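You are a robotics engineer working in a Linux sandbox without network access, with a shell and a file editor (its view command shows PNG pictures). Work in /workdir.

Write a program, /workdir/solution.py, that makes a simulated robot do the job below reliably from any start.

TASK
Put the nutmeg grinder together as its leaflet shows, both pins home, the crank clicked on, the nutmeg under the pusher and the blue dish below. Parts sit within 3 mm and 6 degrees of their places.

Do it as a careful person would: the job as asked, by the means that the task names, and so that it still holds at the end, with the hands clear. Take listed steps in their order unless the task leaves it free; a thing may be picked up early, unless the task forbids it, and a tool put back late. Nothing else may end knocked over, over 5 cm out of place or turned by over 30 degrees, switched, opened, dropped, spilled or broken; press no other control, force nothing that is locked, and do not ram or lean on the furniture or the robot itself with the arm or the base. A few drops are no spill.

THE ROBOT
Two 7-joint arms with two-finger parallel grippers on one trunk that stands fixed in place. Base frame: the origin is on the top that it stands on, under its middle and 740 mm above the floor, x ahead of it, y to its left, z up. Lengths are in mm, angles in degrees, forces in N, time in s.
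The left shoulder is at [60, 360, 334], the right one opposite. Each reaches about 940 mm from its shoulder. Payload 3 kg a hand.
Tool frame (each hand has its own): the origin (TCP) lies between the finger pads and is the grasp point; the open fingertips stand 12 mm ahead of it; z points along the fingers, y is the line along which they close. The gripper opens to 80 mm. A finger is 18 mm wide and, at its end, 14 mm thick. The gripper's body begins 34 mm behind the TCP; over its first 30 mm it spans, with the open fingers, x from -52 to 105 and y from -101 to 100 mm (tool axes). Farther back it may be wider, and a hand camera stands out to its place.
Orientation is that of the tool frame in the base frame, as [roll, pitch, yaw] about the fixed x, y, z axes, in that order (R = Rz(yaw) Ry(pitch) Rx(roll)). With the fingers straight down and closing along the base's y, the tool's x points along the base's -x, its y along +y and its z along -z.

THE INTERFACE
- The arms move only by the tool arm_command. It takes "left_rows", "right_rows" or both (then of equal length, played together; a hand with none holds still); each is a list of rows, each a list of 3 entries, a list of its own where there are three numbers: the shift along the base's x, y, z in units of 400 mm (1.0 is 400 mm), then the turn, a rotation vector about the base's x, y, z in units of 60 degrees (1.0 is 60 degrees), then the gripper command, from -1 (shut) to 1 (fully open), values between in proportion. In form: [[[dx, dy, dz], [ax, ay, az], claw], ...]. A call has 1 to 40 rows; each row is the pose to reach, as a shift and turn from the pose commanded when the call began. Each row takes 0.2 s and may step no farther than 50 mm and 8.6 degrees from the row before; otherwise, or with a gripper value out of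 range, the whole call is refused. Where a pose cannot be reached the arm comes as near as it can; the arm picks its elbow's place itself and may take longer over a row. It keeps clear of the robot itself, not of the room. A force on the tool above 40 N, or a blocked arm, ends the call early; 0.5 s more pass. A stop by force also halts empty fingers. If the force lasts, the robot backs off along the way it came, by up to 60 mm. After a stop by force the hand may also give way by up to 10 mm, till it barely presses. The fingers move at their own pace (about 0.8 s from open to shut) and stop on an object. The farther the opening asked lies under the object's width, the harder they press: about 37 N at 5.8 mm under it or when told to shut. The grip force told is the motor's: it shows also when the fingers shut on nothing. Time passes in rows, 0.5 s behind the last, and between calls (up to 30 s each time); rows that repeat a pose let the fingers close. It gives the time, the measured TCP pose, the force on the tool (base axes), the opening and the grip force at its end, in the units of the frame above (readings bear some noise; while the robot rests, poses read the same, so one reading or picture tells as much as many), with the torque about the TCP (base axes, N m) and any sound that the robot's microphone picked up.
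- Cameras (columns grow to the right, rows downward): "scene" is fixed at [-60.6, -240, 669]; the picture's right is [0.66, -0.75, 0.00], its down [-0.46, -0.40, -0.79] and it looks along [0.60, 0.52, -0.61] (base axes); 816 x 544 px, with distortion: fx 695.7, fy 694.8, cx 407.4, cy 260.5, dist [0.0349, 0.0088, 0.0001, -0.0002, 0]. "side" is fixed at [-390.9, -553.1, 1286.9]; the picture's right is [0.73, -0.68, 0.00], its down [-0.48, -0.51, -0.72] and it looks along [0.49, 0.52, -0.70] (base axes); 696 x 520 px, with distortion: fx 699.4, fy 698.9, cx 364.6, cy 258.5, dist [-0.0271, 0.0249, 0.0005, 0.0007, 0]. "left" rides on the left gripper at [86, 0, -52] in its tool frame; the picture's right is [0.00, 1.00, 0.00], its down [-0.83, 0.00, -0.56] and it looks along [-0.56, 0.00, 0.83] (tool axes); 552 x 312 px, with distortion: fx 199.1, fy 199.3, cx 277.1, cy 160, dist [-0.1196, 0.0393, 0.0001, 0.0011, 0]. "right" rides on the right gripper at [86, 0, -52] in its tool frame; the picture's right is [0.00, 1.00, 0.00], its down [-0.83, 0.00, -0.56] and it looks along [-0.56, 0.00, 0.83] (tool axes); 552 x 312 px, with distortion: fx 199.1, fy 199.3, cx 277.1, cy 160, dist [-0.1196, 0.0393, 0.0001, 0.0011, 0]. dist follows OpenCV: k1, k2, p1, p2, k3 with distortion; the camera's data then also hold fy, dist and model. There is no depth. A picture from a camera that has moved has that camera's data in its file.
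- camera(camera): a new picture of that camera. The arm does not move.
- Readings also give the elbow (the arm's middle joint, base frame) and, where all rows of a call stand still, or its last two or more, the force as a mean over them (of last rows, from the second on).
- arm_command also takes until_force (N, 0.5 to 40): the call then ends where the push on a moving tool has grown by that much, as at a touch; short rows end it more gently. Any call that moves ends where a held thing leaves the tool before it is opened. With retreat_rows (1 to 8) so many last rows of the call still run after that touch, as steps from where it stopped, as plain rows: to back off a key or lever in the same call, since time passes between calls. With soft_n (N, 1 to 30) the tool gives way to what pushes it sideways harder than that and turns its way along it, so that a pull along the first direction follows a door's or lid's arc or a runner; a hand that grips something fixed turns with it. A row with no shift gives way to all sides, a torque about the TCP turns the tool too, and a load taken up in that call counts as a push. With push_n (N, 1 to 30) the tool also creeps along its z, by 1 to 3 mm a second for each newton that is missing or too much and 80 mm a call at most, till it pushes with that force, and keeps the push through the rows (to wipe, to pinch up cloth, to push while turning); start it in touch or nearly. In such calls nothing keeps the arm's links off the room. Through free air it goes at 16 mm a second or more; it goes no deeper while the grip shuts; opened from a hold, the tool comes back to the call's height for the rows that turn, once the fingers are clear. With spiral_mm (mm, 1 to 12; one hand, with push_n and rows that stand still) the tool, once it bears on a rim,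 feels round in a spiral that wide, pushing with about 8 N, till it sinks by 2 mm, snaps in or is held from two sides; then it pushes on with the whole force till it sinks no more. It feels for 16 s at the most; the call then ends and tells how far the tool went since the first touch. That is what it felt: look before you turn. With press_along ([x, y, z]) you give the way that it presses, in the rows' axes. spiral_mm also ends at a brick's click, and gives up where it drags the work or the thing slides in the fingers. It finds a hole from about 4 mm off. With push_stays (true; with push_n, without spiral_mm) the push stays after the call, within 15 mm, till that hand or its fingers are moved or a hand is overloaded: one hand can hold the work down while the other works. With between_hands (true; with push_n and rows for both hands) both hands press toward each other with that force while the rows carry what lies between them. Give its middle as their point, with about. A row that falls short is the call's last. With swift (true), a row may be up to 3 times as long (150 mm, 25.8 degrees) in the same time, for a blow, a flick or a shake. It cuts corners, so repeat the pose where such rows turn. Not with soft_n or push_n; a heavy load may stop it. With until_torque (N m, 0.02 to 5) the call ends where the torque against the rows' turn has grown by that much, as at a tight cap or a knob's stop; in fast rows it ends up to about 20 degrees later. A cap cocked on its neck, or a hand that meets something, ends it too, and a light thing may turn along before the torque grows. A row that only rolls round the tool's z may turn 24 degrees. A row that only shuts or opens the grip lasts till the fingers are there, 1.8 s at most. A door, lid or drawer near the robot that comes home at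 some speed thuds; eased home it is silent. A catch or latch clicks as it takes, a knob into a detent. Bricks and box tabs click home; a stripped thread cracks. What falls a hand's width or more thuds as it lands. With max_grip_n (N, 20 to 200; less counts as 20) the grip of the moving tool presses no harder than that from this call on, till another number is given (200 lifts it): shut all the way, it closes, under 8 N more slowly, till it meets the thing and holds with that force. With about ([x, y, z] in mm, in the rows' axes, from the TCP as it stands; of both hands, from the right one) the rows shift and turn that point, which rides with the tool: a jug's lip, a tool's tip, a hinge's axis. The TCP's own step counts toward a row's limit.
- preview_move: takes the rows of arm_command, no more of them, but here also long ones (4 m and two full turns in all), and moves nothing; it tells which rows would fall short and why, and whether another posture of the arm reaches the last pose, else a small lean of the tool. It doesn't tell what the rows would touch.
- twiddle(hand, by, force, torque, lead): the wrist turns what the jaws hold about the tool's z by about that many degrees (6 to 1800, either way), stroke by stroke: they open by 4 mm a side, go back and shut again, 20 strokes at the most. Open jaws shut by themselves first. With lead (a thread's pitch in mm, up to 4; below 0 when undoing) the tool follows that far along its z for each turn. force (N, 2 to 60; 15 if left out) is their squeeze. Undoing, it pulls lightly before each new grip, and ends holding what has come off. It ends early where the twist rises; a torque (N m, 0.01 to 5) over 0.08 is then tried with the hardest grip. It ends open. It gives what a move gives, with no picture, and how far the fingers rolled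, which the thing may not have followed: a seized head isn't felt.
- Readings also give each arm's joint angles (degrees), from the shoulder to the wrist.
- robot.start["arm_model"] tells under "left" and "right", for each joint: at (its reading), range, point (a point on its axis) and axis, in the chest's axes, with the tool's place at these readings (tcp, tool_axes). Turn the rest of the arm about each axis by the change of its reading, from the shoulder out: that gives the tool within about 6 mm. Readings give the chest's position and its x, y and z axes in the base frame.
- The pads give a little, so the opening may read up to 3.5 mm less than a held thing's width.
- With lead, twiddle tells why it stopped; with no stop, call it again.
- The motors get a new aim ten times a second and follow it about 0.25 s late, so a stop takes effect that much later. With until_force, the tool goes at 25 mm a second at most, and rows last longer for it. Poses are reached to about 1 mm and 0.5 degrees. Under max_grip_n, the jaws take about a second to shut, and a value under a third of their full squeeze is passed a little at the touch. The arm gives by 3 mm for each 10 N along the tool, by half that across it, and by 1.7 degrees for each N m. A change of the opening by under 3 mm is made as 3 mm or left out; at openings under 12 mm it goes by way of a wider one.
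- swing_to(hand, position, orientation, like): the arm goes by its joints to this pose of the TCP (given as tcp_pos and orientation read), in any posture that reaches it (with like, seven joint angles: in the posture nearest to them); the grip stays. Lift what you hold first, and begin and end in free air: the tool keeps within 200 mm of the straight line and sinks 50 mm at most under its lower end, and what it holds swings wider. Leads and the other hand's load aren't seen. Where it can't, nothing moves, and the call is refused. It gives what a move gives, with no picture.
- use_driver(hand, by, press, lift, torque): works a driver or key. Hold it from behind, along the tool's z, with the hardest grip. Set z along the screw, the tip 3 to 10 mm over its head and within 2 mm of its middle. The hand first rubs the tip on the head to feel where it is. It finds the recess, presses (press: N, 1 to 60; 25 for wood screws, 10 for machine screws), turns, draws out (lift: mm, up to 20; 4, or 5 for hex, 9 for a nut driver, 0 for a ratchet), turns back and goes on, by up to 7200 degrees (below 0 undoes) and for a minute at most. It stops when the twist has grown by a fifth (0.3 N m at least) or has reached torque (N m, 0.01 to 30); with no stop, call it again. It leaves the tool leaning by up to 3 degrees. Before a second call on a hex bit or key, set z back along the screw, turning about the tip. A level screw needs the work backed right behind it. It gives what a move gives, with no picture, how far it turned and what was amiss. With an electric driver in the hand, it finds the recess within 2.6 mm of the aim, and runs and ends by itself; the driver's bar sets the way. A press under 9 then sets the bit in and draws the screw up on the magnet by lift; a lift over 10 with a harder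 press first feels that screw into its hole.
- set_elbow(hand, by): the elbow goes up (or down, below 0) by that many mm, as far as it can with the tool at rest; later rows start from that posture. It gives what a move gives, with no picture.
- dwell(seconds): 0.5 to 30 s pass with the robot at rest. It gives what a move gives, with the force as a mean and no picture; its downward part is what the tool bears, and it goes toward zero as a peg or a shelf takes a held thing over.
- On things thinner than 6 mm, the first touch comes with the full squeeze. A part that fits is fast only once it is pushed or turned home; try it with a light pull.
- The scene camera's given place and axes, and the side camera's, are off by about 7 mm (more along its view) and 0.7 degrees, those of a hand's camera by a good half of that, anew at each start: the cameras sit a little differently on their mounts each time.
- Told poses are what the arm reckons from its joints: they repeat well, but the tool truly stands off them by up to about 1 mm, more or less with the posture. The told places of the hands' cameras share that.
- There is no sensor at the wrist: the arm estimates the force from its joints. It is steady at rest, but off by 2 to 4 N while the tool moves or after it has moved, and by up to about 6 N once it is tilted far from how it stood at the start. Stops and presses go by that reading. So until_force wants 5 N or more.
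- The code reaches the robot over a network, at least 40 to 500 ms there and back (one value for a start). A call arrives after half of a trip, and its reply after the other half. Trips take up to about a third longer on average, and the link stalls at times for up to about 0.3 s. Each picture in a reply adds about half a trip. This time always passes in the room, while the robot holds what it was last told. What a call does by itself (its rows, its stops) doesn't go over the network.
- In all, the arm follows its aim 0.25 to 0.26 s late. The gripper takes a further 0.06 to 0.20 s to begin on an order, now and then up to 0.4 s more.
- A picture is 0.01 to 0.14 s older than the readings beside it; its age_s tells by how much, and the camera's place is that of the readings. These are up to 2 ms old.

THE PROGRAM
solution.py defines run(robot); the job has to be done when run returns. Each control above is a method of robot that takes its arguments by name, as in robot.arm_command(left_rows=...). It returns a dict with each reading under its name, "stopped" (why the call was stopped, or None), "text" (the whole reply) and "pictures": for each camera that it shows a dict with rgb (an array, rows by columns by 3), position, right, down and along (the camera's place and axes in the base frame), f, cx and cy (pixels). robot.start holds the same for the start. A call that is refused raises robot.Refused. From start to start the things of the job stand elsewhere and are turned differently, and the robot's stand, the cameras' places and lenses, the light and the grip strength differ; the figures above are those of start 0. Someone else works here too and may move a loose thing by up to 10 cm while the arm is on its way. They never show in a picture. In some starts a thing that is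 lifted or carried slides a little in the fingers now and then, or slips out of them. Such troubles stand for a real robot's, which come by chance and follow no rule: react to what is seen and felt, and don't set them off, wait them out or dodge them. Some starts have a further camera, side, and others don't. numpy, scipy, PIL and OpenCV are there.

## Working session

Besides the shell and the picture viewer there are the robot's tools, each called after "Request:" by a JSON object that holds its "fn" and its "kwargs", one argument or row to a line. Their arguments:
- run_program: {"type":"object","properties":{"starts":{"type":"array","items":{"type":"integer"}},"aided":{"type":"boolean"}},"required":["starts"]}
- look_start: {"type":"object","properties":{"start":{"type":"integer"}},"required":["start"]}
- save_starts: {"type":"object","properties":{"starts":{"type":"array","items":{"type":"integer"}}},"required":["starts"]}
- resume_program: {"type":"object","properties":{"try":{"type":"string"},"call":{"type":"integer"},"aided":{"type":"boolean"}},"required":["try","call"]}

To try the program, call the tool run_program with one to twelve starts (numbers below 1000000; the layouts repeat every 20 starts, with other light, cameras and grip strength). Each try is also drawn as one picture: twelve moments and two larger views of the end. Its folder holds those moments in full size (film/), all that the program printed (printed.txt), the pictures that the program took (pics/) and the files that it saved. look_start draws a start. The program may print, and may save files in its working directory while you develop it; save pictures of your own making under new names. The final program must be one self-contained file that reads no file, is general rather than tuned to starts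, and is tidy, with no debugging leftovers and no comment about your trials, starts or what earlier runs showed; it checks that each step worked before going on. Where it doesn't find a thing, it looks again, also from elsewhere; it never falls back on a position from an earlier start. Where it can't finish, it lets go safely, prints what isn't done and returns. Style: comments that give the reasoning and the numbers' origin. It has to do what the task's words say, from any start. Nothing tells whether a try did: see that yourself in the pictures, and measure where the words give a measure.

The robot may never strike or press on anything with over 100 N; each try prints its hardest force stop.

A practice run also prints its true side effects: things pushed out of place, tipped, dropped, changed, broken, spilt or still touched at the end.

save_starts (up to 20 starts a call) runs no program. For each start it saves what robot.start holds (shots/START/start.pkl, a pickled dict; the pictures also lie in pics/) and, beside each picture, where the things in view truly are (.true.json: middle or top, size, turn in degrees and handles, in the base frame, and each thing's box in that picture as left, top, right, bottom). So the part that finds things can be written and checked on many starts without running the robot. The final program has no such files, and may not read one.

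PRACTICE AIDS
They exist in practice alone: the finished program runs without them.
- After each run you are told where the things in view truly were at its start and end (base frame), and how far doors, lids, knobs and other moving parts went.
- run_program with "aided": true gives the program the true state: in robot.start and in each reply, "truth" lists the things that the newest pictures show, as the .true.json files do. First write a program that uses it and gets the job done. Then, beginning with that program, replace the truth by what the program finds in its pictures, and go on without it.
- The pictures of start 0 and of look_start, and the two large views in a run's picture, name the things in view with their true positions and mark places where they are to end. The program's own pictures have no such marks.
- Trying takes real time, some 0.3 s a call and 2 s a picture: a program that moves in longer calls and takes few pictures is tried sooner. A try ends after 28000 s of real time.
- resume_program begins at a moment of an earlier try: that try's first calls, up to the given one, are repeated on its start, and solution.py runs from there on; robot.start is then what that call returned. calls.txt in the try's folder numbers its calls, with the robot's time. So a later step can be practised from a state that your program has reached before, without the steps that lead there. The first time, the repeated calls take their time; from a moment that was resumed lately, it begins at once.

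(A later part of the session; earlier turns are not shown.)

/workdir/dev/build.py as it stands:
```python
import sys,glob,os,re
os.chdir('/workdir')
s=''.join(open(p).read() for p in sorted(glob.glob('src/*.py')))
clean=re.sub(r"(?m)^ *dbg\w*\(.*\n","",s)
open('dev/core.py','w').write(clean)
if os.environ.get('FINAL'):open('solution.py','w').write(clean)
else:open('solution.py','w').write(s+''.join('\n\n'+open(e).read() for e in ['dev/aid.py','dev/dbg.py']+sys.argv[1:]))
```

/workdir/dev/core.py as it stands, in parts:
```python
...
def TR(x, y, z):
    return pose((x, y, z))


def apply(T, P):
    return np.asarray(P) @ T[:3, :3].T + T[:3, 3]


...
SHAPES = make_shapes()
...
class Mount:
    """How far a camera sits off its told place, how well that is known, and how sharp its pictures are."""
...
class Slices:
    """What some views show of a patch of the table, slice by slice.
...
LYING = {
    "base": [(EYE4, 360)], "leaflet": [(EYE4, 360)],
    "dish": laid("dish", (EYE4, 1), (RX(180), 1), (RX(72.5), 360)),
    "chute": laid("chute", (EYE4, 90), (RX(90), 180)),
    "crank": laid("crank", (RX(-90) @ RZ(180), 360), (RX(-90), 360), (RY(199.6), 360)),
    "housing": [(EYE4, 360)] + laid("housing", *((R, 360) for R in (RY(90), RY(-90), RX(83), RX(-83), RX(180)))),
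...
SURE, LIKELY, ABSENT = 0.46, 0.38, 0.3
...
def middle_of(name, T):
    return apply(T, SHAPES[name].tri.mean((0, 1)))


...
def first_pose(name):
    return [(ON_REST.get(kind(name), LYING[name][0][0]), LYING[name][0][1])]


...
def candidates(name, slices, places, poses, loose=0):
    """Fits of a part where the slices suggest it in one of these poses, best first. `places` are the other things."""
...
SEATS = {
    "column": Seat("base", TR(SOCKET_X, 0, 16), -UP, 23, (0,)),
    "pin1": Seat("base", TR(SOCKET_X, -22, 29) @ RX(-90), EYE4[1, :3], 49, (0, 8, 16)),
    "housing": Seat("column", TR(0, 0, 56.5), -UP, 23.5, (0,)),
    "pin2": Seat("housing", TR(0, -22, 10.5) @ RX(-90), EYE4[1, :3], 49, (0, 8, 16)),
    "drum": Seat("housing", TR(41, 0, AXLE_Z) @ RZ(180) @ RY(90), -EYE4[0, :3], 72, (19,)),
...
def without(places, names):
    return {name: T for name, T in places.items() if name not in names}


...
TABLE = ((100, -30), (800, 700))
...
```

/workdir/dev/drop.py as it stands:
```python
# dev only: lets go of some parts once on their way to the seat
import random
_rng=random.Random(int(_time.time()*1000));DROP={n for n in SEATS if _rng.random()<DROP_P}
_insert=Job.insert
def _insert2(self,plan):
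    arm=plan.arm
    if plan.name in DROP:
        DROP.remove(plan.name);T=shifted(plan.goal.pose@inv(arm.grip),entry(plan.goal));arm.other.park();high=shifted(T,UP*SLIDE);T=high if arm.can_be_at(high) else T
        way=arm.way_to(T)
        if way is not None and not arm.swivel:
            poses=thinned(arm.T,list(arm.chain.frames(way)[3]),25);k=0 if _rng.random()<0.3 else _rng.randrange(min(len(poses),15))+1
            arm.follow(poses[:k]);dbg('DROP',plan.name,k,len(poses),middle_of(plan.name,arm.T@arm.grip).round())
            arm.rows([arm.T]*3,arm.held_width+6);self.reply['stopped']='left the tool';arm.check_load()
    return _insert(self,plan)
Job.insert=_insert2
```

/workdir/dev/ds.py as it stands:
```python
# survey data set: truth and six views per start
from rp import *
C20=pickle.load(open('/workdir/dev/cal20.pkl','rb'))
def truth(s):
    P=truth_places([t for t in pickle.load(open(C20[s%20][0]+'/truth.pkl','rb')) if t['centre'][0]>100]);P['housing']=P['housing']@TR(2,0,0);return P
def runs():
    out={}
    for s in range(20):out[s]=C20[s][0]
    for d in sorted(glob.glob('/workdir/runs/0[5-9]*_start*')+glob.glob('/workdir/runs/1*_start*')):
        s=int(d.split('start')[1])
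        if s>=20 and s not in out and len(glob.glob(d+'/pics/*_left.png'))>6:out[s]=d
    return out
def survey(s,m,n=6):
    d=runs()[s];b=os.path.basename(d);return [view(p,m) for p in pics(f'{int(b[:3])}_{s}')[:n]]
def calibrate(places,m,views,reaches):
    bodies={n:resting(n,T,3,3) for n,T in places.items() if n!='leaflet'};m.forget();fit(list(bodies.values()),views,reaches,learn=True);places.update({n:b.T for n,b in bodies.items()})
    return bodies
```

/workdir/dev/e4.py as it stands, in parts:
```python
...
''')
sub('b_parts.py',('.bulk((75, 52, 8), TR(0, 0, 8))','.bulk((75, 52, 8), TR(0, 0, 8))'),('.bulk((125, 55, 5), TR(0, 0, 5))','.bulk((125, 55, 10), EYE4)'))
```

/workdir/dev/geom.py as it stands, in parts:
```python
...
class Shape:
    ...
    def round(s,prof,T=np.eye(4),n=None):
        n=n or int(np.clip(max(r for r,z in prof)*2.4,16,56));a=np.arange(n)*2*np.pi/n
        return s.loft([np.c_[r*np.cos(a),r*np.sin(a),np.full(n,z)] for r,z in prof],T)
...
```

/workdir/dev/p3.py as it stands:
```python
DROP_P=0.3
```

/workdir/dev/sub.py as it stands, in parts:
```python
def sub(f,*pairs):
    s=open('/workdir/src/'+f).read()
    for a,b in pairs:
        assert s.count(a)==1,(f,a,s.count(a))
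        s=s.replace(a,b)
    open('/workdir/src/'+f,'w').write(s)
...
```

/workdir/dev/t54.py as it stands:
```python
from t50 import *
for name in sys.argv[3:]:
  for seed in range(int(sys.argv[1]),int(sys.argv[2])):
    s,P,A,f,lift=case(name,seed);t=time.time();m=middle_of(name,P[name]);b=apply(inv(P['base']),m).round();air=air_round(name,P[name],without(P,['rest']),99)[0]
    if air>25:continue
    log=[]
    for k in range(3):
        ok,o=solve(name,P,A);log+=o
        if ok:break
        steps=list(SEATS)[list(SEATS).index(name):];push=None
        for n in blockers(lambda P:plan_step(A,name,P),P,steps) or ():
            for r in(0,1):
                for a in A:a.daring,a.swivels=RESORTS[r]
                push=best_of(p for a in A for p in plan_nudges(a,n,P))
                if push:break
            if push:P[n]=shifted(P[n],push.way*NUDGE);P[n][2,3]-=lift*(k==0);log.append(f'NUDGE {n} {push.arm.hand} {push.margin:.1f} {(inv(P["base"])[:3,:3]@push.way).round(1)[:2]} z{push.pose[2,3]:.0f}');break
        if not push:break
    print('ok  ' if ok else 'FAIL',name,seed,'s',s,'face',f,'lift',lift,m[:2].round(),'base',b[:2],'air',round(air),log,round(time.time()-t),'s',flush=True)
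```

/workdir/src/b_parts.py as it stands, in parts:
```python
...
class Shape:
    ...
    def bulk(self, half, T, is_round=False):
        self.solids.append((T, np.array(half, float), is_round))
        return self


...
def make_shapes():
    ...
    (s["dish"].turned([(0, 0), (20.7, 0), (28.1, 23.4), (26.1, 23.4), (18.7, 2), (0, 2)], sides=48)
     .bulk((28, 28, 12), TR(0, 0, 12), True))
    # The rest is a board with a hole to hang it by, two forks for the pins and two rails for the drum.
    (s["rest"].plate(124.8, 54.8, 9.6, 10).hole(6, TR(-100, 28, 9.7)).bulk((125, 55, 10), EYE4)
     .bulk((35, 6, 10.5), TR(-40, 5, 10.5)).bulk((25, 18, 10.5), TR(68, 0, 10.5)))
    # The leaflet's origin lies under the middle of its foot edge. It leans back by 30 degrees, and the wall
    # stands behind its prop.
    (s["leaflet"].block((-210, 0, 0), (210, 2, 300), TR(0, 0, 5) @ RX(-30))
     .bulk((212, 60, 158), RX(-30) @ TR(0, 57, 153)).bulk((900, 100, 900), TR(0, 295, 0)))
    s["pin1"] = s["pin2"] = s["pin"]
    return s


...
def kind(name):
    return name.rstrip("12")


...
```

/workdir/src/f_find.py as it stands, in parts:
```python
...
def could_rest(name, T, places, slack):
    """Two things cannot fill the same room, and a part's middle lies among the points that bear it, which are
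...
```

Request:
{"fn": "run_program", "kwargs": {
  "starts": [0,1,2,3,4,5,6,7,8,9,10,11],
  "aided": true
}}

```text
start 0: the program ran to its end; ended at 1726 s after 745 calls; force stops 0; side effects: none; picture: runs/057_start0/film.png
truly, at the start (base frame, mm): iron grinder base middle [438.0, 352.0, 20.0], turned 0.0 degrees; square column middle [305.0, 348.0, 40.0], turned 3.0 degrees; lock pin middle [385.0, 148.0, 19.0], turned 11.0 degrees; grinder housing middle [184.0, 179.0, 47.0], turned -108.0 degrees; lock pin middle [434.0, 157.0, 19.0], turned 11.0 degrees; grating drum middle [505.0, 185.0, 39.0], turned -149.0 degrees; feed chute middle [656.0, 302.0, 21.0], turned 90.0 degrees; round nutmeg middle [228.0, 291.0, 11.0], turned 177.0 degrees; wooden pusher middle [355.0, 443.0, 30.0], turned 177.0 degrees; blue catch dish middle [568.0, 309.0, 12.0], turned -136.0 degrees; red grinder crank middle [265.0, 178.0, 14.0], turned -90.0 degrees; grinder leaflet middle [452.0, 581.0, 133.0], turned 0.0 degrees; drum rest middle [446.0, 174.0, 11.0], turned 11.0 degrees
truly, at the end (base frame, mm): iron grinder base middle [438.0, 352.0, 20.0], turned 0.0 degrees; square column middle [305.0, 348.0, 40.0], turned 3.0 degrees; lock pin middle [385.0, 148.0, 19.0], turned 11.0 degrees; grinder housing middle [184.0, 179.0, 47.0], turned -108.0 degrees; lock pin middle [434.0, 157.0, 19.0], turned 11.0 degrees; grating drum middle [505.0, 185.0, 39.0], turned -149.0 degrees; feed chute middle [656.0, 302.0, 21.0], turned 90.0 degrees; round nutmeg middle [228.0, 291.0, 11.0], turned 177.0 degrees; wooden pusher middle [355.0, 443.0, 30.0], turned 177.0 degrees; blue catch dish middle [568.0, 309.0, 12.0], turned -136.0 degrees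; red grinder crank middle [265.0, 178.0, 14.0], turned -90.0 degrees
looking: not found: leaflet
looking: not found: leaflet
looking: not found: leaflet
looking: not found: leaflet
looking: not found: leaflet
looking: not found: leaflet
looking: not found: leaflet
looking: not found: leaflet
looking: not found: leaflet
looking: not found: leaflet
looking: not found: leaflet
looking: not found: leaflet
Not finished: looking failed 12 times. Still to be put in: column, pin1, housing, pin2, drum, crank, chute, nutmeg, pusher, dish.

start 1: the program ran to its end; ended at 1781 s after 745 calls; force stops 0; side effects: none; picture: runs/057_start1/film.png
truly, at the start (base frame, mm): iron grinder base middle [433.0, 438.0, 20.0], turned -90.0 degrees; square column middle [195.0, 451.0, 40.0], turned -121.0 degrees; lock pin middle [418.0, 267.0, 19.0], turned 0.0 degrees; grinder housing middle [280.0, 418.0, 47.0], turned -80.0 degrees; lock pin middle [468.0, 267.0, 19.0], turned 0.0 degrees; grating drum middle [543.0, 282.0, 39.0], turned -160.0 degrees; feed chute middle [583.0, 497.0, 21.0], turned 6.0 degrees; round nutmeg middle [337.0, 228.0, 11.0], turned -141.0 degrees; wooden pusher middle [563.0, 383.0, 30.0], turned 100.0 degrees; blue catch dish middle [640.0, 418.0, 12.0], turned -56.0 degrees; red grinder crank middle [272.0, 296.0, 14.0], turned -89.0 degrees; grinder leaflet middle [396.0, 647.0, 133.0], turned -2.0 degrees; drum rest middle [483.0, 282.0, 11.0], turned 0.0 degrees
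truly, at the end (base frame, mm): iron grinder base middle [433.0, 438.0, 20.0], turned -90.0 degrees; square column middle [195.0, 451.0, 40.0], turned -121.0 degrees; lock pin middle [418.0, 267.0, 19.0], turned 0.0 degrees; grinder housing middle [280.0, 418.0, 47.0], turned -80.0 degrees; lock pin middle [468.0, 267.0, 19.0], turned 0.0 degrees; grating drum middle [543.0, 282.0, 39.0], turned -160.0 degrees; feed chute middle [583.0, 497.0, 21.0], turned 6.0 degrees; round nutmeg middle [337.0, 228.0, 11.0], turned -141.0 degrees; wooden pusher middle [563.0, 383.0, 30.0], turned 100.0 degrees; blue catch dish middle [640.0, 418.0, 12.0], turned -56.0 degrees; red grinder crank middle [272.0, 296.0, 14.0], turned -89.0 degrees
looking: not found: leaflet
looking: not found: leaflet
looking: not found: leaflet
looking: not found: leaflet
looking: not found: leaflet
looking: not found: leaflet
looking: not found: leaflet
looking: not found: leaflet
looking: not found: leaflet
looking: not found: leaflet
looking: not found: leaflet
looking: not found: leaflet
Not finished: looking failed 12 times. Still to be put in: column, pin1, housing, pin2, drum, crank, chute, nutmeg, pusher, dish.

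start 2: the program ran to its end; ended at 1778 s after 755 calls; force stops 0; side effects: none; picture: runs/057_start2/film.png
truly, at the start (base frame, mm): iron grinder base middle [365.0, 346.0, 20.0], turned 139.0 degrees; square column middle [198.0, 375.0, 40.0], turned -179.0 degrees; lock pin middle [412.0, 158.0, 19.0], turned 2.0 degrees; grinder housing middle [173.0, 231.0, 47.0], turned -96.0 degrees; lock pin middle [462.0, 159.0, 19.0], turned 2.0 degrees; grating drum middle [537.0, 176.0, 39.0], turned -158.0 degrees; feed chute middle [638.0, 117.0, 21.0], turned -89.0 degrees; round nutmeg middle [170.0, 134.0, 11.0], turned 114.0 degrees; wooden pusher middle [689.0, 405.0, 30.0], turned -67.0 degrees; blue catch dish middle [618.0, 364.0, 12.0], turned -168.0 degrees; red grinder crank middle [263.0, 152.0, 14.0], turned -89.0 degrees; grinder leaflet middle [452.0, 560.0, 133.0], turned 0.0 degrees; drum rest middle [477.0, 174.0, 11.0], turned 2.0 degrees
truly, at the end (base frame, mm): iron grinder base middle [365.0, 346.0, 20.0], turned 139.0 degrees; square column middle [198.0, 375.0, 40.0], turned -179.0 degrees; lock pin middle [412.0, 158.0, 19.0], turned 2.0 degrees; grinder housing middle [173.0, 231.0, 47.0], turned -96.0 degrees; lock pin middle [462.0, 159.0, 19.0], turned 2.0 degrees; grating drum middle [537.0, 176.0, 39.0], turned -158.0 degrees; feed chute middle [638.0, 117.0, 21.0], turned -89.0 degrees; round nutmeg middle [170.0, 134.0, 11.0], turned 114.0 degrees; wooden pusher middle [689.0, 405.0, 30.0], turned -67.0 degrees; blue catch dish middle [618.0, 364.0, 12.0], turned -168.0 degrees; red grinder crank middle [263.0, 152.0, 14.0], turned -89.0 degrees
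looking: not found: leaflet
looking: not found: leaflet
looking: not found: leaflet
looking: not found: leaflet
looking: not found: leaflet
looking: not found: leaflet
looking: not found: leaflet
looking: not found: leaflet
looking: not found: leaflet
looking: not found: leaflet
looking: not found: leaflet
looking: not found: leaflet
Not finished: looking failed 12 times. Still to be put in: column, pin1, housing, pin2, drum, crank, chute, nutmeg, pusher, dish.

start 3: the program ran to its end; ended at 1928 s after 728 calls; force stops 0; side effects: none; picture: runs/057_start3/film.png
truly, at the start (base frame, mm): iron grinder base middle [380.0, 453.0, 20.0], turned 88.0 degrees; square column middle [250.0, 443.0, 40.0], turned 125.0 degrees; lock pin middle [398.0, 257.0, 19.0], turned 3.0 degrees; grinder housing middle [174.0, 522.0, 47.0], turned -99.0 degrees; lock pin middle [447.0, 259.0, 19.0], turned 3.0 degrees; grating drum middle [522.0, 277.0, 39.0], turned -157.0 degrees; feed chute middle [666.0, 389.0, 21.0], turned 123.0 degrees; round nutmeg middle [635.0, 249.0, 11.0], turned 8.0 degrees; wooden pusher middle [617.0, 483.0, 30.0], turned -121.0 degrees; blue catch dish middle [513.0, 400.0, 12.0], turned -55.0 degrees; red grinder crank middle [265.0, 322.0, 14.0], turned -111.0 degrees; grinder leaflet middle [473.0, 670.0, 133.0], turned 4.0 degrees; drum rest middle [462.0, 274.0, 11.0], turned 3.0 degrees
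truly, at the end (base frame, mm): iron grinder base middle [380.0, 453.0, 20.0], turned 88.0 degrees; square column middle [250.0, 443.0, 40.0], turned 125.0 degrees; lock pin middle [398.0, 257.0, 19.0], turned 3.0 degrees; grinder housing middle [174.0, 522.0, 47.0], turned -99.0 degrees; lock pin middle [447.0, 259.0, 19.0], turned 3.0 degrees; grating drum middle [522.0, 277.0, 39.0], turned -157.0 degrees; feed chute middle [666.0, 389.0, 21.0], turned 123.0 degrees; round nutmeg middle [635.0, 249.0, 11.0], turned 8.0 degrees; wooden pusher middle [617.0, 483.0, 30.0], turned -121.0 degrees; blue catch dish middle [513.0, 400.0, 12.0], turned -55.0 degrees; red grinder crank middle [265.0, 322.0, 14.0], turned -111.0 degrees
looking: not found: leaflet
looking: not found: leaflet, housing
looking: not found: leaflet
looking: not found: leaflet, housing
looking: not found: leaflet, housing
looking: not found: leaflet, housing
looking: not found: leaflet, housing
looking: not found: leaflet
looking: not found: leaflet
looking: not found: leaflet
looking: not found: leaflet, housing
looking: not found: leaflet, housing
Not finished: looking failed 12 times. Still to be put in: column, pin1, housing, pin2, drum, crank, chute, nutmeg, pusher, dish.

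start 4: the program ran to its end; ended at 1747 s after 732 calls; force stops 0; side effects: none; picture: runs/057_start4/film.png
truly, at the start (base frame, mm): iron grinder base middle [396.0, 313.0, 20.0], turned -4.0 degrees; square column middle [265.0, 282.0, 40.0], turned 33.0 degrees; lock pin middle [427.0, 154.0, 19.0], turned 1.0 degrees; grinder housing middle [192.0, 266.0, 47.0], turned -170.0 degrees; lock pin middle [477.0, 155.0, 19.0], turned 1.0 degrees; grating drum middle [552.0, 170.0, 39.0], turned -159.0 degrees; feed chute middle [526.0, 295.0, 21.0], turned 55.0 degrees; round nutmeg middle [238.0, 149.0, 11.0], turned 119.0 degrees; wooden pusher middle [598.0, 317.0, 30.0], turned -32.0 degrees; blue catch dish middle [682.0, 348.0, 12.0], turned 124.0 degrees; red grinder crank middle [294.0, 184.0, 14.0], turned -87.0 degrees; drum rest middle [492.0, 169.0, 11.0], turned 1.0 degrees; grinder leaflet middle [445.0, 554.0, 133.0], turned 0.0 degrees
truly, at the end (base frame, mm): iron grinder base middle [396.0, 313.0, 20.0], turned -4.0 degrees; square column middle [265.0, 282.0, 40.0], turned 33.0 degrees; lock pin middle [427.0, 154.0, 19.0], turned 1.0 degrees; grinder housing middle [192.0, 266.0, 47.0], turned -170.0 degrees; lock pin middle [477.0, 155.0, 19.0], turned 1.0 degrees; grating drum middle [552.0, 170.0, 39.0], turned -159.0 degrees; feed chute middle [526.0, 295.0, 21.0], turned 55.0 degrees; round nutmeg middle [238.0, 149.0, 11.0], turned 119.0 degrees; wooden pusher middle [598.0, 317.0, 30.0], turned -32.0 degrees; blue catch dish middle [682.0, 348.0, 12.0], turned 124.0 degrees; red grinder crank middle [294.0, 184.0, 14.0], turned -87.0 degrees
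looking: not found: leaflet
looking: not found: leaflet
looking: not found: leaflet
looking: not found: leaflet
looking: not found: leaflet
looking: not found: leaflet
looking: not found: leaflet
looking: not found: leaflet
looking: not found: leaflet
looking: not found: leaflet
looking: not found: leaflet
looking: not found: leaflet
Not finished: looking failed 12 times. Still to be put in: column, pin1, housing, pin2, drum, crank, chute, nutmeg, pusher, dish.

start 5: the program ran to its end; ended at 1705 s after 734 calls; force stops 0; side effects: none; picture: runs/057_start5/film.png
truly, at the start (base frame, mm): iron grinder base middle [465.0, 355.0, 20.0], turned 2.0 degrees; square column middle [209.0, 343.0, 40.0], turned 177.0 degrees; lock pin middle [382.0, 156.0, 19.0], turned -2.0 degrees; grinder housing middle [313.0, 404.0, 47.0], turned -64.0 degrees; lock pin middle [432.0, 155.0, 19.0], turned -2.0 degrees; grating drum middle [507.0, 167.0, 39.0], turned -161.0 degrees; feed chute middle [325.0, 322.0, 21.0], turned 75.0 degrees; round nutmeg middle [532.0, 270.0, 11.0], turned 108.0 degrees; wooden pusher middle [588.0, 416.0, 30.0], turned -3.0 degrees; blue catch dish middle [625.0, 311.0, 12.0], turned -129.0 degrees; red grinder crank middle [246.0, 227.0, 14.0], turned -91.0 degrees; grinder leaflet middle [398.0, 576.0, 133.0], turned 2.0 degrees; drum rest middle [447.0, 169.0, 11.0], turned -2.0 degrees
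truly, at the end (base frame, mm): iron grinder base middle [465.0, 355.0, 20.0], turned 2.0 degrees; square column middle [209.0, 343.0, 40.0], turned 177.0 degrees; lock pin middle [382.0, 156.0, 19.0], turned -2.0 degrees; grinder housing middle [313.0, 404.0, 47.0], turned -64.0 degrees; lock pin middle [432.0, 155.0, 19.0], turned -2.0 degrees; grating drum middle [507.0, 167.0, 39.0], turned -161.0 degrees; feed chute middle [325.0, 322.0, 21.0], turned 75.0 degrees; round nutmeg middle [532.0, 270.0, 11.0], turned 108.0 degrees; wooden pusher middle [588.0, 416.0, 30.0], turned -3.0 degrees; blue catch dish middle [625.0, 311.0, 12.0], turned -129.0 degrees; red grinder crank middle [246.0, 227.0, 14.0], turned -91.0 degrees
looking: not found: leaflet
looking: not found: leaflet
looking: not found: leaflet
looking: not found: leaflet
looking: not found: leaflet
looking: not found: leaflet
looking: not found: leaflet
looking: not found: leaflet
looking: not found: leaflet
looking: not found: leaflet
looking: not found: leaflet
looking: not found: leaflet
Not finished: looking failed 12 times. Still to be put in: column, pin1, housing, pin2, drum, crank, chute, nutmeg, pusher, dish.

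start 6: the program ran to its end; ended at 2034 s after 748 calls; force stops 0; side effects: none; picture: runs/057_start6/film.png
truly, at the start (base frame, mm): iron grinder base middle [380.0, 332.0, 20.0], turned 173.0 degrees; square column middle [199.0, 280.0, 40.0], turned -41.0 degrees; lock pin middle [432.0, 162.0, 19.0], turned -3.0 degrees; grinder housing middle [234.0, 376.0, 47.0], turned 165.0 degrees; lock pin middle [482.0, 159.0, 19.0], turned -3.0 degrees; grating drum middle [558.0, 170.0, 39.0], turned -162.0 degrees; feed chute middle [401.0, 428.0, 21.0], turned 2.0 degrees; round nutmeg middle [215.0, 134.0, 11.0], turned -159.0 degrees; wooden pusher middle [546.0, 439.0, 30.0], turned 162.0 degrees; blue catch dish middle [577.0, 363.0, 12.0], turned -173.0 degrees; red grinder crank middle [323.0, 151.0, 14.0], turned -101.0 degrees; grinder leaflet middle [468.0, 574.0, 133.0], turned -2.0 degrees; drum rest middle [498.0, 173.0, 11.0], turned -3.0 degrees
truly, at the end (base frame, mm): iron grinder base middle [380.0, 332.0, 20.0], turned 173.0 degrees; square column middle [199.0, 280.0, 40.0], turned -41.0 degrees; lock pin middle [432.0, 162.0, 19.0], turned -3.0 degrees; grinder housing middle [234.0, 376.0, 47.0], turned 165.0 degrees; lock pin middle [482.0, 159.0, 19.0], turned -3.0 degrees; grating drum middle [558.0, 170.0, 39.0], turned -162.0 degrees; feed chute middle [401.0, 428.0, 21.0], turned 2.0 degrees; round nutmeg middle [215.0, 134.0, 11.0], turned -159.0 degrees; wooden pusher middle [546.0, 439.0, 30.0], turned 162.0 degrees; blue catch dish middle [577.0, 363.0, 12.0], turned -173.0 degrees; red grinder crank middle [323.0, 151.0, 14.0], turned -101.0 degrees
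looking: not found: leaflet
looking: not found: leaflet, column
looking: not found: leaflet
looking: not found: leaflet
looking: not found: leaflet
looking: not found: leaflet
looking: not found: leaflet
looking: not found: leaflet
looking: not found: leaflet, column
looking: not found: leaflet
looking: not found: leaflet, column
looking: not found: leaflet, column
Not finished: looking failed 12 times. Still to be put in: column, pin1, housing, pin2, drum, crank, chute, nutmeg, pusher, dish.

start 7: the program ran to its end; ended at 1855 s after 722 calls; force stops 0; side effects: none; picture: runs/057_start7/film.png
truly, at the start (base frame, mm): iron grinder base middle [425.0, 376.0, 20.0], turned -10.0 degrees; square column middle [271.0, 382.0, 40.0], turned 24.0 degrees; lock pin middle [385.0, 147.0, 19.0], turned -1.0 degrees; grinder housing middle [219.0, 306.0, 47.0], turned -47.0 degrees; lock pin middle [435.0, 146.0, 19.0], turned -1.0 degrees; grating drum middle [510.0, 159.0, 39.0], turned -161.0 degrees; feed chute middle [405.0, 264.0, 21.0], turned 175.0 degrees; round nutmeg middle [330.0, 278.0, 11.0], turned -146.0 degrees; wooden pusher middle [545.0, 280.0, 30.0], turned -38.0 degrees; blue catch dish middle [656.0, 344.0, 12.0], turned 180.0 degrees; red grinder crank middle [243.0, 161.0, 14.0], turned -86.0 degrees; grinder leaflet middle [433.0, 570.0, 133.0], turned 0.0 degrees; drum rest middle [450.0, 160.0, 11.0], turned -1.0 degrees
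truly, at the end (base frame, mm): iron grinder base middle [425.0, 376.0, 20.0], turned -10.0 degrees; square column middle [271.0, 382.0, 40.0], turned 24.0 degrees; lock pin middle [385.0, 147.0, 19.0], turned -1.0 degrees; grinder housing middle [219.0, 306.0, 47.0], turned -47.0 degrees; lock pin middle [435.0, 146.0, 19.0], turned -1.0 degrees; grating drum middle [510.0, 159.0, 39.0], turned -161.0 degrees; feed chute middle [405.0, 264.0, 21.0], turned 175.0 degrees; round nutmeg middle [330.0, 278.0, 11.0], turned -146.0 degrees; wooden pusher middle [545.0, 280.0, 30.0], turned -38.0 degrees; blue catch dish middle [656.0, 344.0, 12.0], turned 180.0 degrees; red grinder crank middle [243.0, 161.0, 14.0], turned -86.0 degrees
looking: not found: leaflet
looking: not found: leaflet
looking: not found: leaflet
looking: not found: leaflet
looking: not found: leaflet
looking: not found: leaflet
looking: not found: leaflet
looking: not found: leaflet
looking: not found: leaflet
looking: not found: leaflet
looking: not found: leaflet
looking: not found: leaflet
Not finished: looking failed 12 times. Still to be put in: column, pin1, housing, pin2, drum, crank, chute, nutmeg, pusher, dish.

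start 8: the program ran to its end; ended at 1829 s after 753 calls; force stops 0; side effects: none; picture: runs/057_start8/film.png
truly, at the start (base frame, mm): iron grinder base middle [445.0, 473.0, 20.0], turned -7.0 degrees; square column middle [187.0, 469.0, 40.0], turned -9.0 degrees; lock pin middle [431.0, 242.0, 19.0], turned 1.0 degrees; grinder housing middle [282.0, 468.0, 47.0], turned 119.0 degrees; lock pin middle [481.0, 243.0, 19.0], turned 1.0 degrees; grating drum middle [556.0, 258.0, 39.0], turned -159.0 degrees; feed chute middle [578.0, 431.0, 21.0], turned -79.0 degrees; round nutmeg middle [339.0, 247.0, 11.0], turned 112.0 degrees; wooden pusher middle [600.0, 515.0, 30.0], turned -53.0 degrees; blue catch dish middle [705.0, 342.0, 12.0], turned -61.0 degrees; red grinder crank middle [231.0, 331.0, 14.0], turned -57.0 degrees; grinder leaflet middle [426.0, 673.0, 133.0], turned -3.0 degrees; drum rest middle [496.0, 257.0, 11.0], turned 1.0 degrees
truly, at the end (base frame, mm): iron grinder base middle [445.0, 473.0, 20.0], turned -7.0 degrees; square column middle [187.0, 469.0, 40.0], turned -9.0 degrees; lock pin middle [431.0, 242.0, 19.0], turned 1.0 degrees; grinder housing middle [282.0, 468.0, 47.0], turned 119.0 degrees; lock pin middle [481.0, 243.0, 19.0], turned 1.0 degrees; grating drum middle [556.0, 258.0, 39.0], turned -159.0 degrees; feed chute middle [578.0, 431.0, 21.0], turned -79.0 degrees; round nutmeg middle [339.0, 247.0, 11.0], turned 112.0 degrees; wooden pusher middle [600.0, 515.0, 30.0], turned -53.0 degrees; blue catch dish middle [705.0, 342.0, 12.0], turned -61.0 degrees; red grinder crank middle [231.0, 331.0, 14.0], turned -57.0 degrees
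looking: not found: leaflet
looking: not found: leaflet
looking: not found: leaflet
looking: not found: leaflet
looking: not found: leaflet
looking: not found: leaflet
looking: not found: leaflet
looking: not found: leaflet
looking: not found: leaflet
looking: not found: leaflet
looking: not found: leaflet
looking: not found: leaflet
Not finished: looking failed 12 times. Still to be put in: column, pin1, housing, pin2, drum, crank, chute, nutmeg, pusher, dish.

start 9: the program ran to its end; ended at 2023 s after 748 calls; force stops 0; side effects: none; picture: runs/057_start9/film.png
truly, at the start (base frame, mm): iron grinder base middle [433.0, 300.0, 20.0], turned -170.0 degrees; square column middle [279.0, 239.0, 40.0], turned 159.0 degrees; lock pin middle [389.0, 113.0, 19.0], turned -3.0 degrees; grinder housing middle [191.0, 270.0, 47.0], turned -152.0 degrees; lock pin middle [439.0, 110.0, 19.0], turned -3.0 degrees; grating drum middle [514.0, 119.0, 39.0], turned -163.0 degrees; feed chute middle [642.0, 295.0, 21.0], turned 62.0 degrees; round nutmeg middle [666.0, 127.0, 11.0], turned 178.0 degrees; wooden pusher middle [566.0, 296.0, 30.0], turned -175.0 degrees; blue catch dish middle [672.0, 387.0, 12.0], turned -100.0 degrees; red grinder crank middle [241.0, 89.0, 14.0], turned -86.0 degrees; grinder leaflet middle [399.0, 512.0, 133.0], turned 5.0 degrees; drum rest middle [455.0, 123.0, 11.0], turned -3.0 degrees
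truly, at the end (base frame, mm): iron grinder base middle [433.0, 300.0, 20.0], turned -170.0 degrees; square column middle [279.0, 239.0, 40.0], turned 159.0 degrees; lock pin middle [389.0, 113.0, 19.0], turned -3.0 degrees; grinder housing middle [191.0, 270.0, 47.0], turned -152.0 degrees; lock pin middle [439.0, 110.0, 19.0], turned -3.0 degrees; grating drum middle [514.0, 119.0, 39.0], turned -163.0 degrees; feed chute middle [642.0, 295.0, 21.0], turned 62.0 degrees; round nutmeg middle [666.0, 127.0, 11.0], turned 178.0 degrees; wooden pusher middle [566.0, 296.0, 30.0], turned -175.0 degrees; blue catch dish middle [672.0, 387.0, 12.0], turned -100.0 degrees; red grinder crank middle [241.0, 89.0, 14.0], turned -86.0 degrees
looking: not found: leaflet
looking: not found: leaflet
looking: not found: leaflet
looking: not found: leaflet
looking: not found: leaflet
looking: not found: leaflet
looking: not found: leaflet
looking: not found: leaflet
looking: not found: leaflet
looking: not found: leaflet
looking: not found: leaflet
looking: not found: leaflet
Not finished: looking failed 12 times. Still to be put in: column, pin1, housing, pin2, drum, crank, chute, nutmeg, pusher, dish.

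start 10: the program ran to its end; ended at 1780 s after 751 calls; force stops 0; side effects: none; picture: runs/057_start10/film.png
truly, at the start (base frame, mm): iron grinder base middle [446.0, 387.0, 20.0], turned -10.0 degrees; square column middle [312.0, 348.0, 40.0], turned -148.0 degrees; lock pin middle [412.0, 190.0, 19.0], turned 5.0 degrees; grinder housing middle [166.0, 239.0, 47.0], turned 161.0 degrees; lock pin middle [462.0, 195.0, 19.0], turned 5.0 degrees; grating drum middle [535.0, 216.0, 39.0], turned -155.0 degrees; feed chute middle [661.0, 178.0, 21.0], turned 41.0 degrees; round nutmeg middle [613.0, 416.0, 11.0], turned 113.0 degrees; wooden pusher middle [600.0, 321.0, 30.0], turned 149.0 degrees; blue catch dish middle [699.0, 388.0, 12.0], turned -42.0 degrees; red grinder crank middle [294.0, 205.0, 14.0], turned -73.0 degrees; grinder leaflet middle [438.0, 566.0, 133.0], turned 0.0 degrees; drum rest middle [476.0, 210.0, 11.0], turned 5.0 degrees
truly, at the end (base frame, mm): iron grinder base middle [446.0, 387.0, 20.0], turned -10.0 degrees; square column middle [312.0, 348.0, 40.0], turned -148.0 degrees; lock pin middle [412.0, 190.0, 19.0], turned 5.0 degrees; grinder housing middle [166.0, 239.0, 47.0], turned 161.0 degrees; lock pin middle [462.0, 195.0, 19.0], turned 5.0 degrees; grating drum middle [535.0, 216.0, 39.0], turned -155.0 degrees; feed chute middle [661.0, 178.0, 21.0], turned 41.0 degrees; round nutmeg middle [613.0, 416.0, 11.0], turned 113.0 degrees; wooden pusher middle [600.0, 321.0, 30.0], turned 149.0 degrees; blue catch dish middle [699.0, 388.0, 12.0], turned -42.0 degrees; red grinder crank middle [294.0, 205.0, 14.0], turned -73.0 degrees
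looking: not found: leaflet
looking: not found: leaflet
looking: not found: leaflet
looking: not found: leaflet
looking: not found: leaflet
looking: not found: leaflet
looking: not found: leaflet
looking: not found: leaflet
looking: not found: leaflet
looking: not found: leaflet
looking: not found: leaflet
looking: not found: leaflet
Not finished: looking failed 12 times. Still to be put in: column, pin1, housing, pin2, drum, crank, chute, nutmeg, pusher, dish.

start 11: the program ran to its end; ended at 1860 s after 746 calls; force stops 0; side effects: none; picture: runs/057_start11/film.png
truly, at the start (base frame, mm): iron grinder base middle [369.0, 245.0, 20.0], turned -25.0 degrees; square column middle [190.0, 165.0, 40.0], turned 31.0 degrees; lock pin middle [418.0, 67.0, 19.0], turned 0.0 degrees; grinder housing middle [216.0, 292.0, 47.0], turned 39.0 degrees; lock pin middle [468.0, 67.0, 19.0], turned 0.0 degrees; grating drum middle [543.0, 82.0, 39.0], turned -160.0 degrees; feed chute middle [583.0, 311.0, 21.0], turned 24.0 degrees; round nutmeg middle [668.0, 122.0, 11.0], turned -106.0 degrees; wooden pusher middle [583.0, 235.0, 30.0], turned 119.0 degrees; blue catch dish middle [656.0, 56.0, 12.0], turned -177.0 degrees; red grinder crank middle [260.0, 83.0, 14.0], turned -82.0 degrees; grinder leaflet middle [460.0, 464.0, 133.0], turned 2.0 degrees; drum rest middle [483.0, 82.0, 11.0], turned 0.0 degrees
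truly, at the end (base frame, mm): iron grinder base middle [369.0, 245.0, 20.0], turned -25.0 degrees; square column middle [190.0, 165.0, 40.0], turned 31.0 degrees; lock pin middle [418.0, 67.0, 19.0], turned 0.0 degrees; grinder housing middle [216.0, 292.0, 47.0], turned 39.0 degrees; lock pin middle [468.0, 67.0, 19.0], turned 0.0 degrees; grating drum middle [543.0, 82.0, 39.0], turned -160.0 degrees; feed chute middle [583.0, 311.0, 21.0], turned 24.0 degrees; round nutmeg middle [668.0, 122.0, 11.0], turned -106.0 degrees; wooden pusher middle [583.0, 235.0, 30.0], turned 119.0 degrees; blue catch dish middle [656.0, 56.0, 12.0], turned -177.0 degrees; red grinder crank middle [260.0, 83.0, 14.0], turned -82.0 degrees
looking: not found: leaflet
looking: not found: leaflet
looking: not found: leaflet
looking: not found: leaflet
looking: not found: leaflet
looking: not found: leaflet
looking: not found: leaflet
looking: not found: leaflet
looking: not found: leaflet
looking: not found: leaflet
looking: not found: leaflet
looking: not found: leaflet
Not finished: looking failed 12 times. Still to be put in: column, pin1, housing, pin2, drum, crank, chute, nutmeg, pusher, dish.
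```

```bash
cd /workdir/dev; cut -c1-230 o1.txt o2.txt; export OMP_NUM_THREADS=1 OPENBLAS_NUM_THREADS=1; cat > t55.py <<'EOF'
from ds import *
s=3;m=Mount();V=survey(s,m);P=truth(s);calibrate(P,m,V,(8,4));B=calibrate(P,m,V,(3,))
T=P['leaflet'];shape=SHAPES['leaflet']
inner = [S[:3, 3] + S[:3, 2] * half[2] * k for S, half, _ in shape.solids for k in (-0.5, 0, 0.5)]
print(apply(T,np.array(inner)).round(),could_rest('leaflet',T,without(P,['leaflet','rest']),3))
EOF
python3 t55.py; grep -n "def candidates" -A22 ../bak/src_056/f_find.py
```

```text
ok   housing 1 s 0 face 5 lift 0 [205. 205.] base [-173. -178.] air 5 ['hous:1/t30~', 'hous:8/t0~', 'hous:4/t60'] 36 s
ok   dish 5 s 12 face 0 lift 0 [566. 353.] base [121. -26.] air 7 [] 0 s
ok   crank 1 s 2 face 0 lift 0 [271. 307.] base [-114.  -19.] air 5 ['cran:R7/t10'] 5 s
ok   crank 2 s 14 face 1 lift 0 [337. 296.] base [-116.  -61.] air 19 [] 22 s
ok   crank 4 s 0 face 0 lift 0 [293. 265.] base [-103.  -98.] air 8 [] 0 s
ok   crank 5 s 16 face 0 lift 0 [286. 216.] base [-107. -122.] air 24 [] 0 s
FAIL nutmeg 0 s 15 face 0 lift 16.5 [416. 337.] base [ 11. -13.] air 0 [] 5 s
ok   nutmeg 1 s 18 face 0 lift 0 [442. 376.] base [100.   3.] air 9 ['push:8/t15'] 2 s
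ok   nutmeg 2 s 3 face 0 lift 0 [461. 385.] base [  34. -110.] air 9 [] 0 s
ok   nutmeg 5 s 3 face 0 lift 16.5 [473. 456.] base [ 51. -41.] air 0 ['nutm:5/t15'] 1 s
ok   nutmeg 7 s 10 face 0 lift 16.5 [511. 349.] base [ 70. -26.] air 0 ['nutm:2/t20'] 1 s
ok   pusher 0 s 2 face 0 lift 16.5 [408. 336.] base [23. 10.] air 0 ['push:8/t60'] 1 s
FAIL pusher 1 s 5 face 1 lift 16.5 [464. 378.] base [ 0. 23.] air -1 [] 3 s
FAIL pusher 2 s 0 face 0 lift 16.5 [385. 392.] base [-47.  49.] air 0 [] 12 s
ok   pusher 4 s 7 face 0 lift 16.5 [479. 344.] base [ 58. -22.] air 0 ['push:7/t20'] 12 s
FAIL pusher 5 s 7 face 1 lift 0 [454. 291.] base [ 43. -79.] air 10 ['NUDGE pusher left 8.0 [-1.  -0.2] z18', 'NUDGE pusher left 7.5 [-1.  -0.2] z18', 'NUDGE pusher right 8.0 [ 1.  -0.2] z16'] 60 s
ok   pusher 6 s 15 face 0 lift 16.5 [417. 351.] base [12.  1.] air 0 ['push:8/t70'] 7 s
ok   pusher 7 s 13 face 1 lift 0 [485. 322.] base [ 96. -33.] air 6 ['NUDGE pusher left 8.0 [0.5 0.8] z28', 'push:3/t40'] 31 s
[[ 474.  660.   36.]
 [ 471.  699.  104.]
 [ 468.  739.  172.]
 [ 459.  868. -450.]
 [ 459.  868.    0.]
 [ 459.  868.  450.]] False
188:def candidates(name, slices, places, fallen=False):
189-    """Fits of a part where the slices suggest it, best first. `places` are the other things. One that has
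190-    `fallen` may lie any way, and also on the rest or the base's plate."""
191-    views, screens = slices.views, others(places, name)
192-    taken = solids_of(places, but=[name, "rest"] if name in ON_REST else [name])
193-    guesses = []
194-    for lift in {ON_REST.get(name, 0), *((0, 10, 16) if fallen and name in SEATS else ())}:
195-        for lying, period in LYING[name][:None if fallen else 1]:
196-            for score, T in slices.guesses(name, TR(0, 0, lift) @ lying, period, 12, taken):
197-                under = np.r_[middle_of(name, T)[:2], lift - 6, 0][None, None]
198-                if not (fallen and lift) or distance(under, solids_of(places, but=[name]), table=False)[0] < 3:
199-                    guesses.append((score, T))
200-    bodies = []
201-    for k, (_, T) in enumerate(sorted(guesses, key=lambda guess: -guess[0])[:16]):
202-        body = fitted(name, T, views, screens, 2 * slices.slack + 1, 2 * fallen)
203-        if body.points > 30:
204-            bodies = sorted(bodies + [body], key=lambda body: -body.score)
205-        if bodies and bodies[0].score > SURE and k >= (5 if fallen else 1):
206-            break
207-    return bodies
208-
209-
210-def rest_under(places):
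```

```bash
cd /workdir/dev; pkill -f t54.py; export OMP_NUM_THREADS=1 OPENBLAS_NUM_THREADS=1; python3 - <<'EOF'
from sub import *
sub('b_parts.py',('.bulk((900, 100, 900), TR(0, 295, 0)))','.bulk((900, 100, 450), TR(0, 295, 450)))'))
EOF
cd ..; python3 dev/build.py dev/p3.py dev/drop.py; cd dev; cat > t56.py <<'EOF'
from ds import *
for s in list(runs())[int(sys.argv[1])::int(sys.argv[2])]:
    m=Mount();V=survey(s,m);Tr=truth(s);P={};t=time.time();sc={}
    for names,slack in((("base","dish","chute"),3.5),(LYING,1.5)):
        S=Slices(V,*TABLE,slack)
        for n in names:
            b=[] if n in P else candidates(n,S,P,first_pose(n))
            if b:sc[n]=b[0].score
            if b and b[0].score>(SURE if n in SEATS else LIKELY):P[n]=b[0].T
        if P:calibrate(P,m,V,(6,3))
    o=[]
    for n in LYING:
        if n not in P:o.append(f'MISS {n} {sc.get(n,0):.2f}')
        else:
            d=min(np.linalg.norm(middle_of(n,P[n])-middle_of(n,Tr[k])) for k in Tr if kind(k)==kind(n))
            if d>4:o.append(f'OFF {n} {d:.0f} {sc[n]:.2f}')
    print(s,*o,f'{time.time()-t:.0f}s',flush=True)
EOF
python3 t56.py 0 2 > o1.txt 2>&1 & python3 t56.py 1 2 > o2.txt 2>&1; wait; cat o1.txt o2.txt | tr '\n' ';'
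```

```text
0 10s;2 13s;4 12s;6 17s;8 13s;10 13s;12 13s;14 MISS column 0.44 14s;16 13s;18 13s;20 MISS pusher 0.44 13s;22 13s;24 13s;26 15s;28 14s;30 13s;32 12s;34 MISS column 0.43 13s;36 11s;39 12s;1 MISS column 0.46 12s;3 MISS housing 0.42 20s;5 17s;7 13s;9 14s;11 14s;13 13s;15 12s;17 13s;19 14s;21 13s;23 MISS column 0.44 14s;25 14s;27 12s;29 MISS pusher 0.45 15s;31 12s;33 12s;35 12s;37 11s;40 11s;
```

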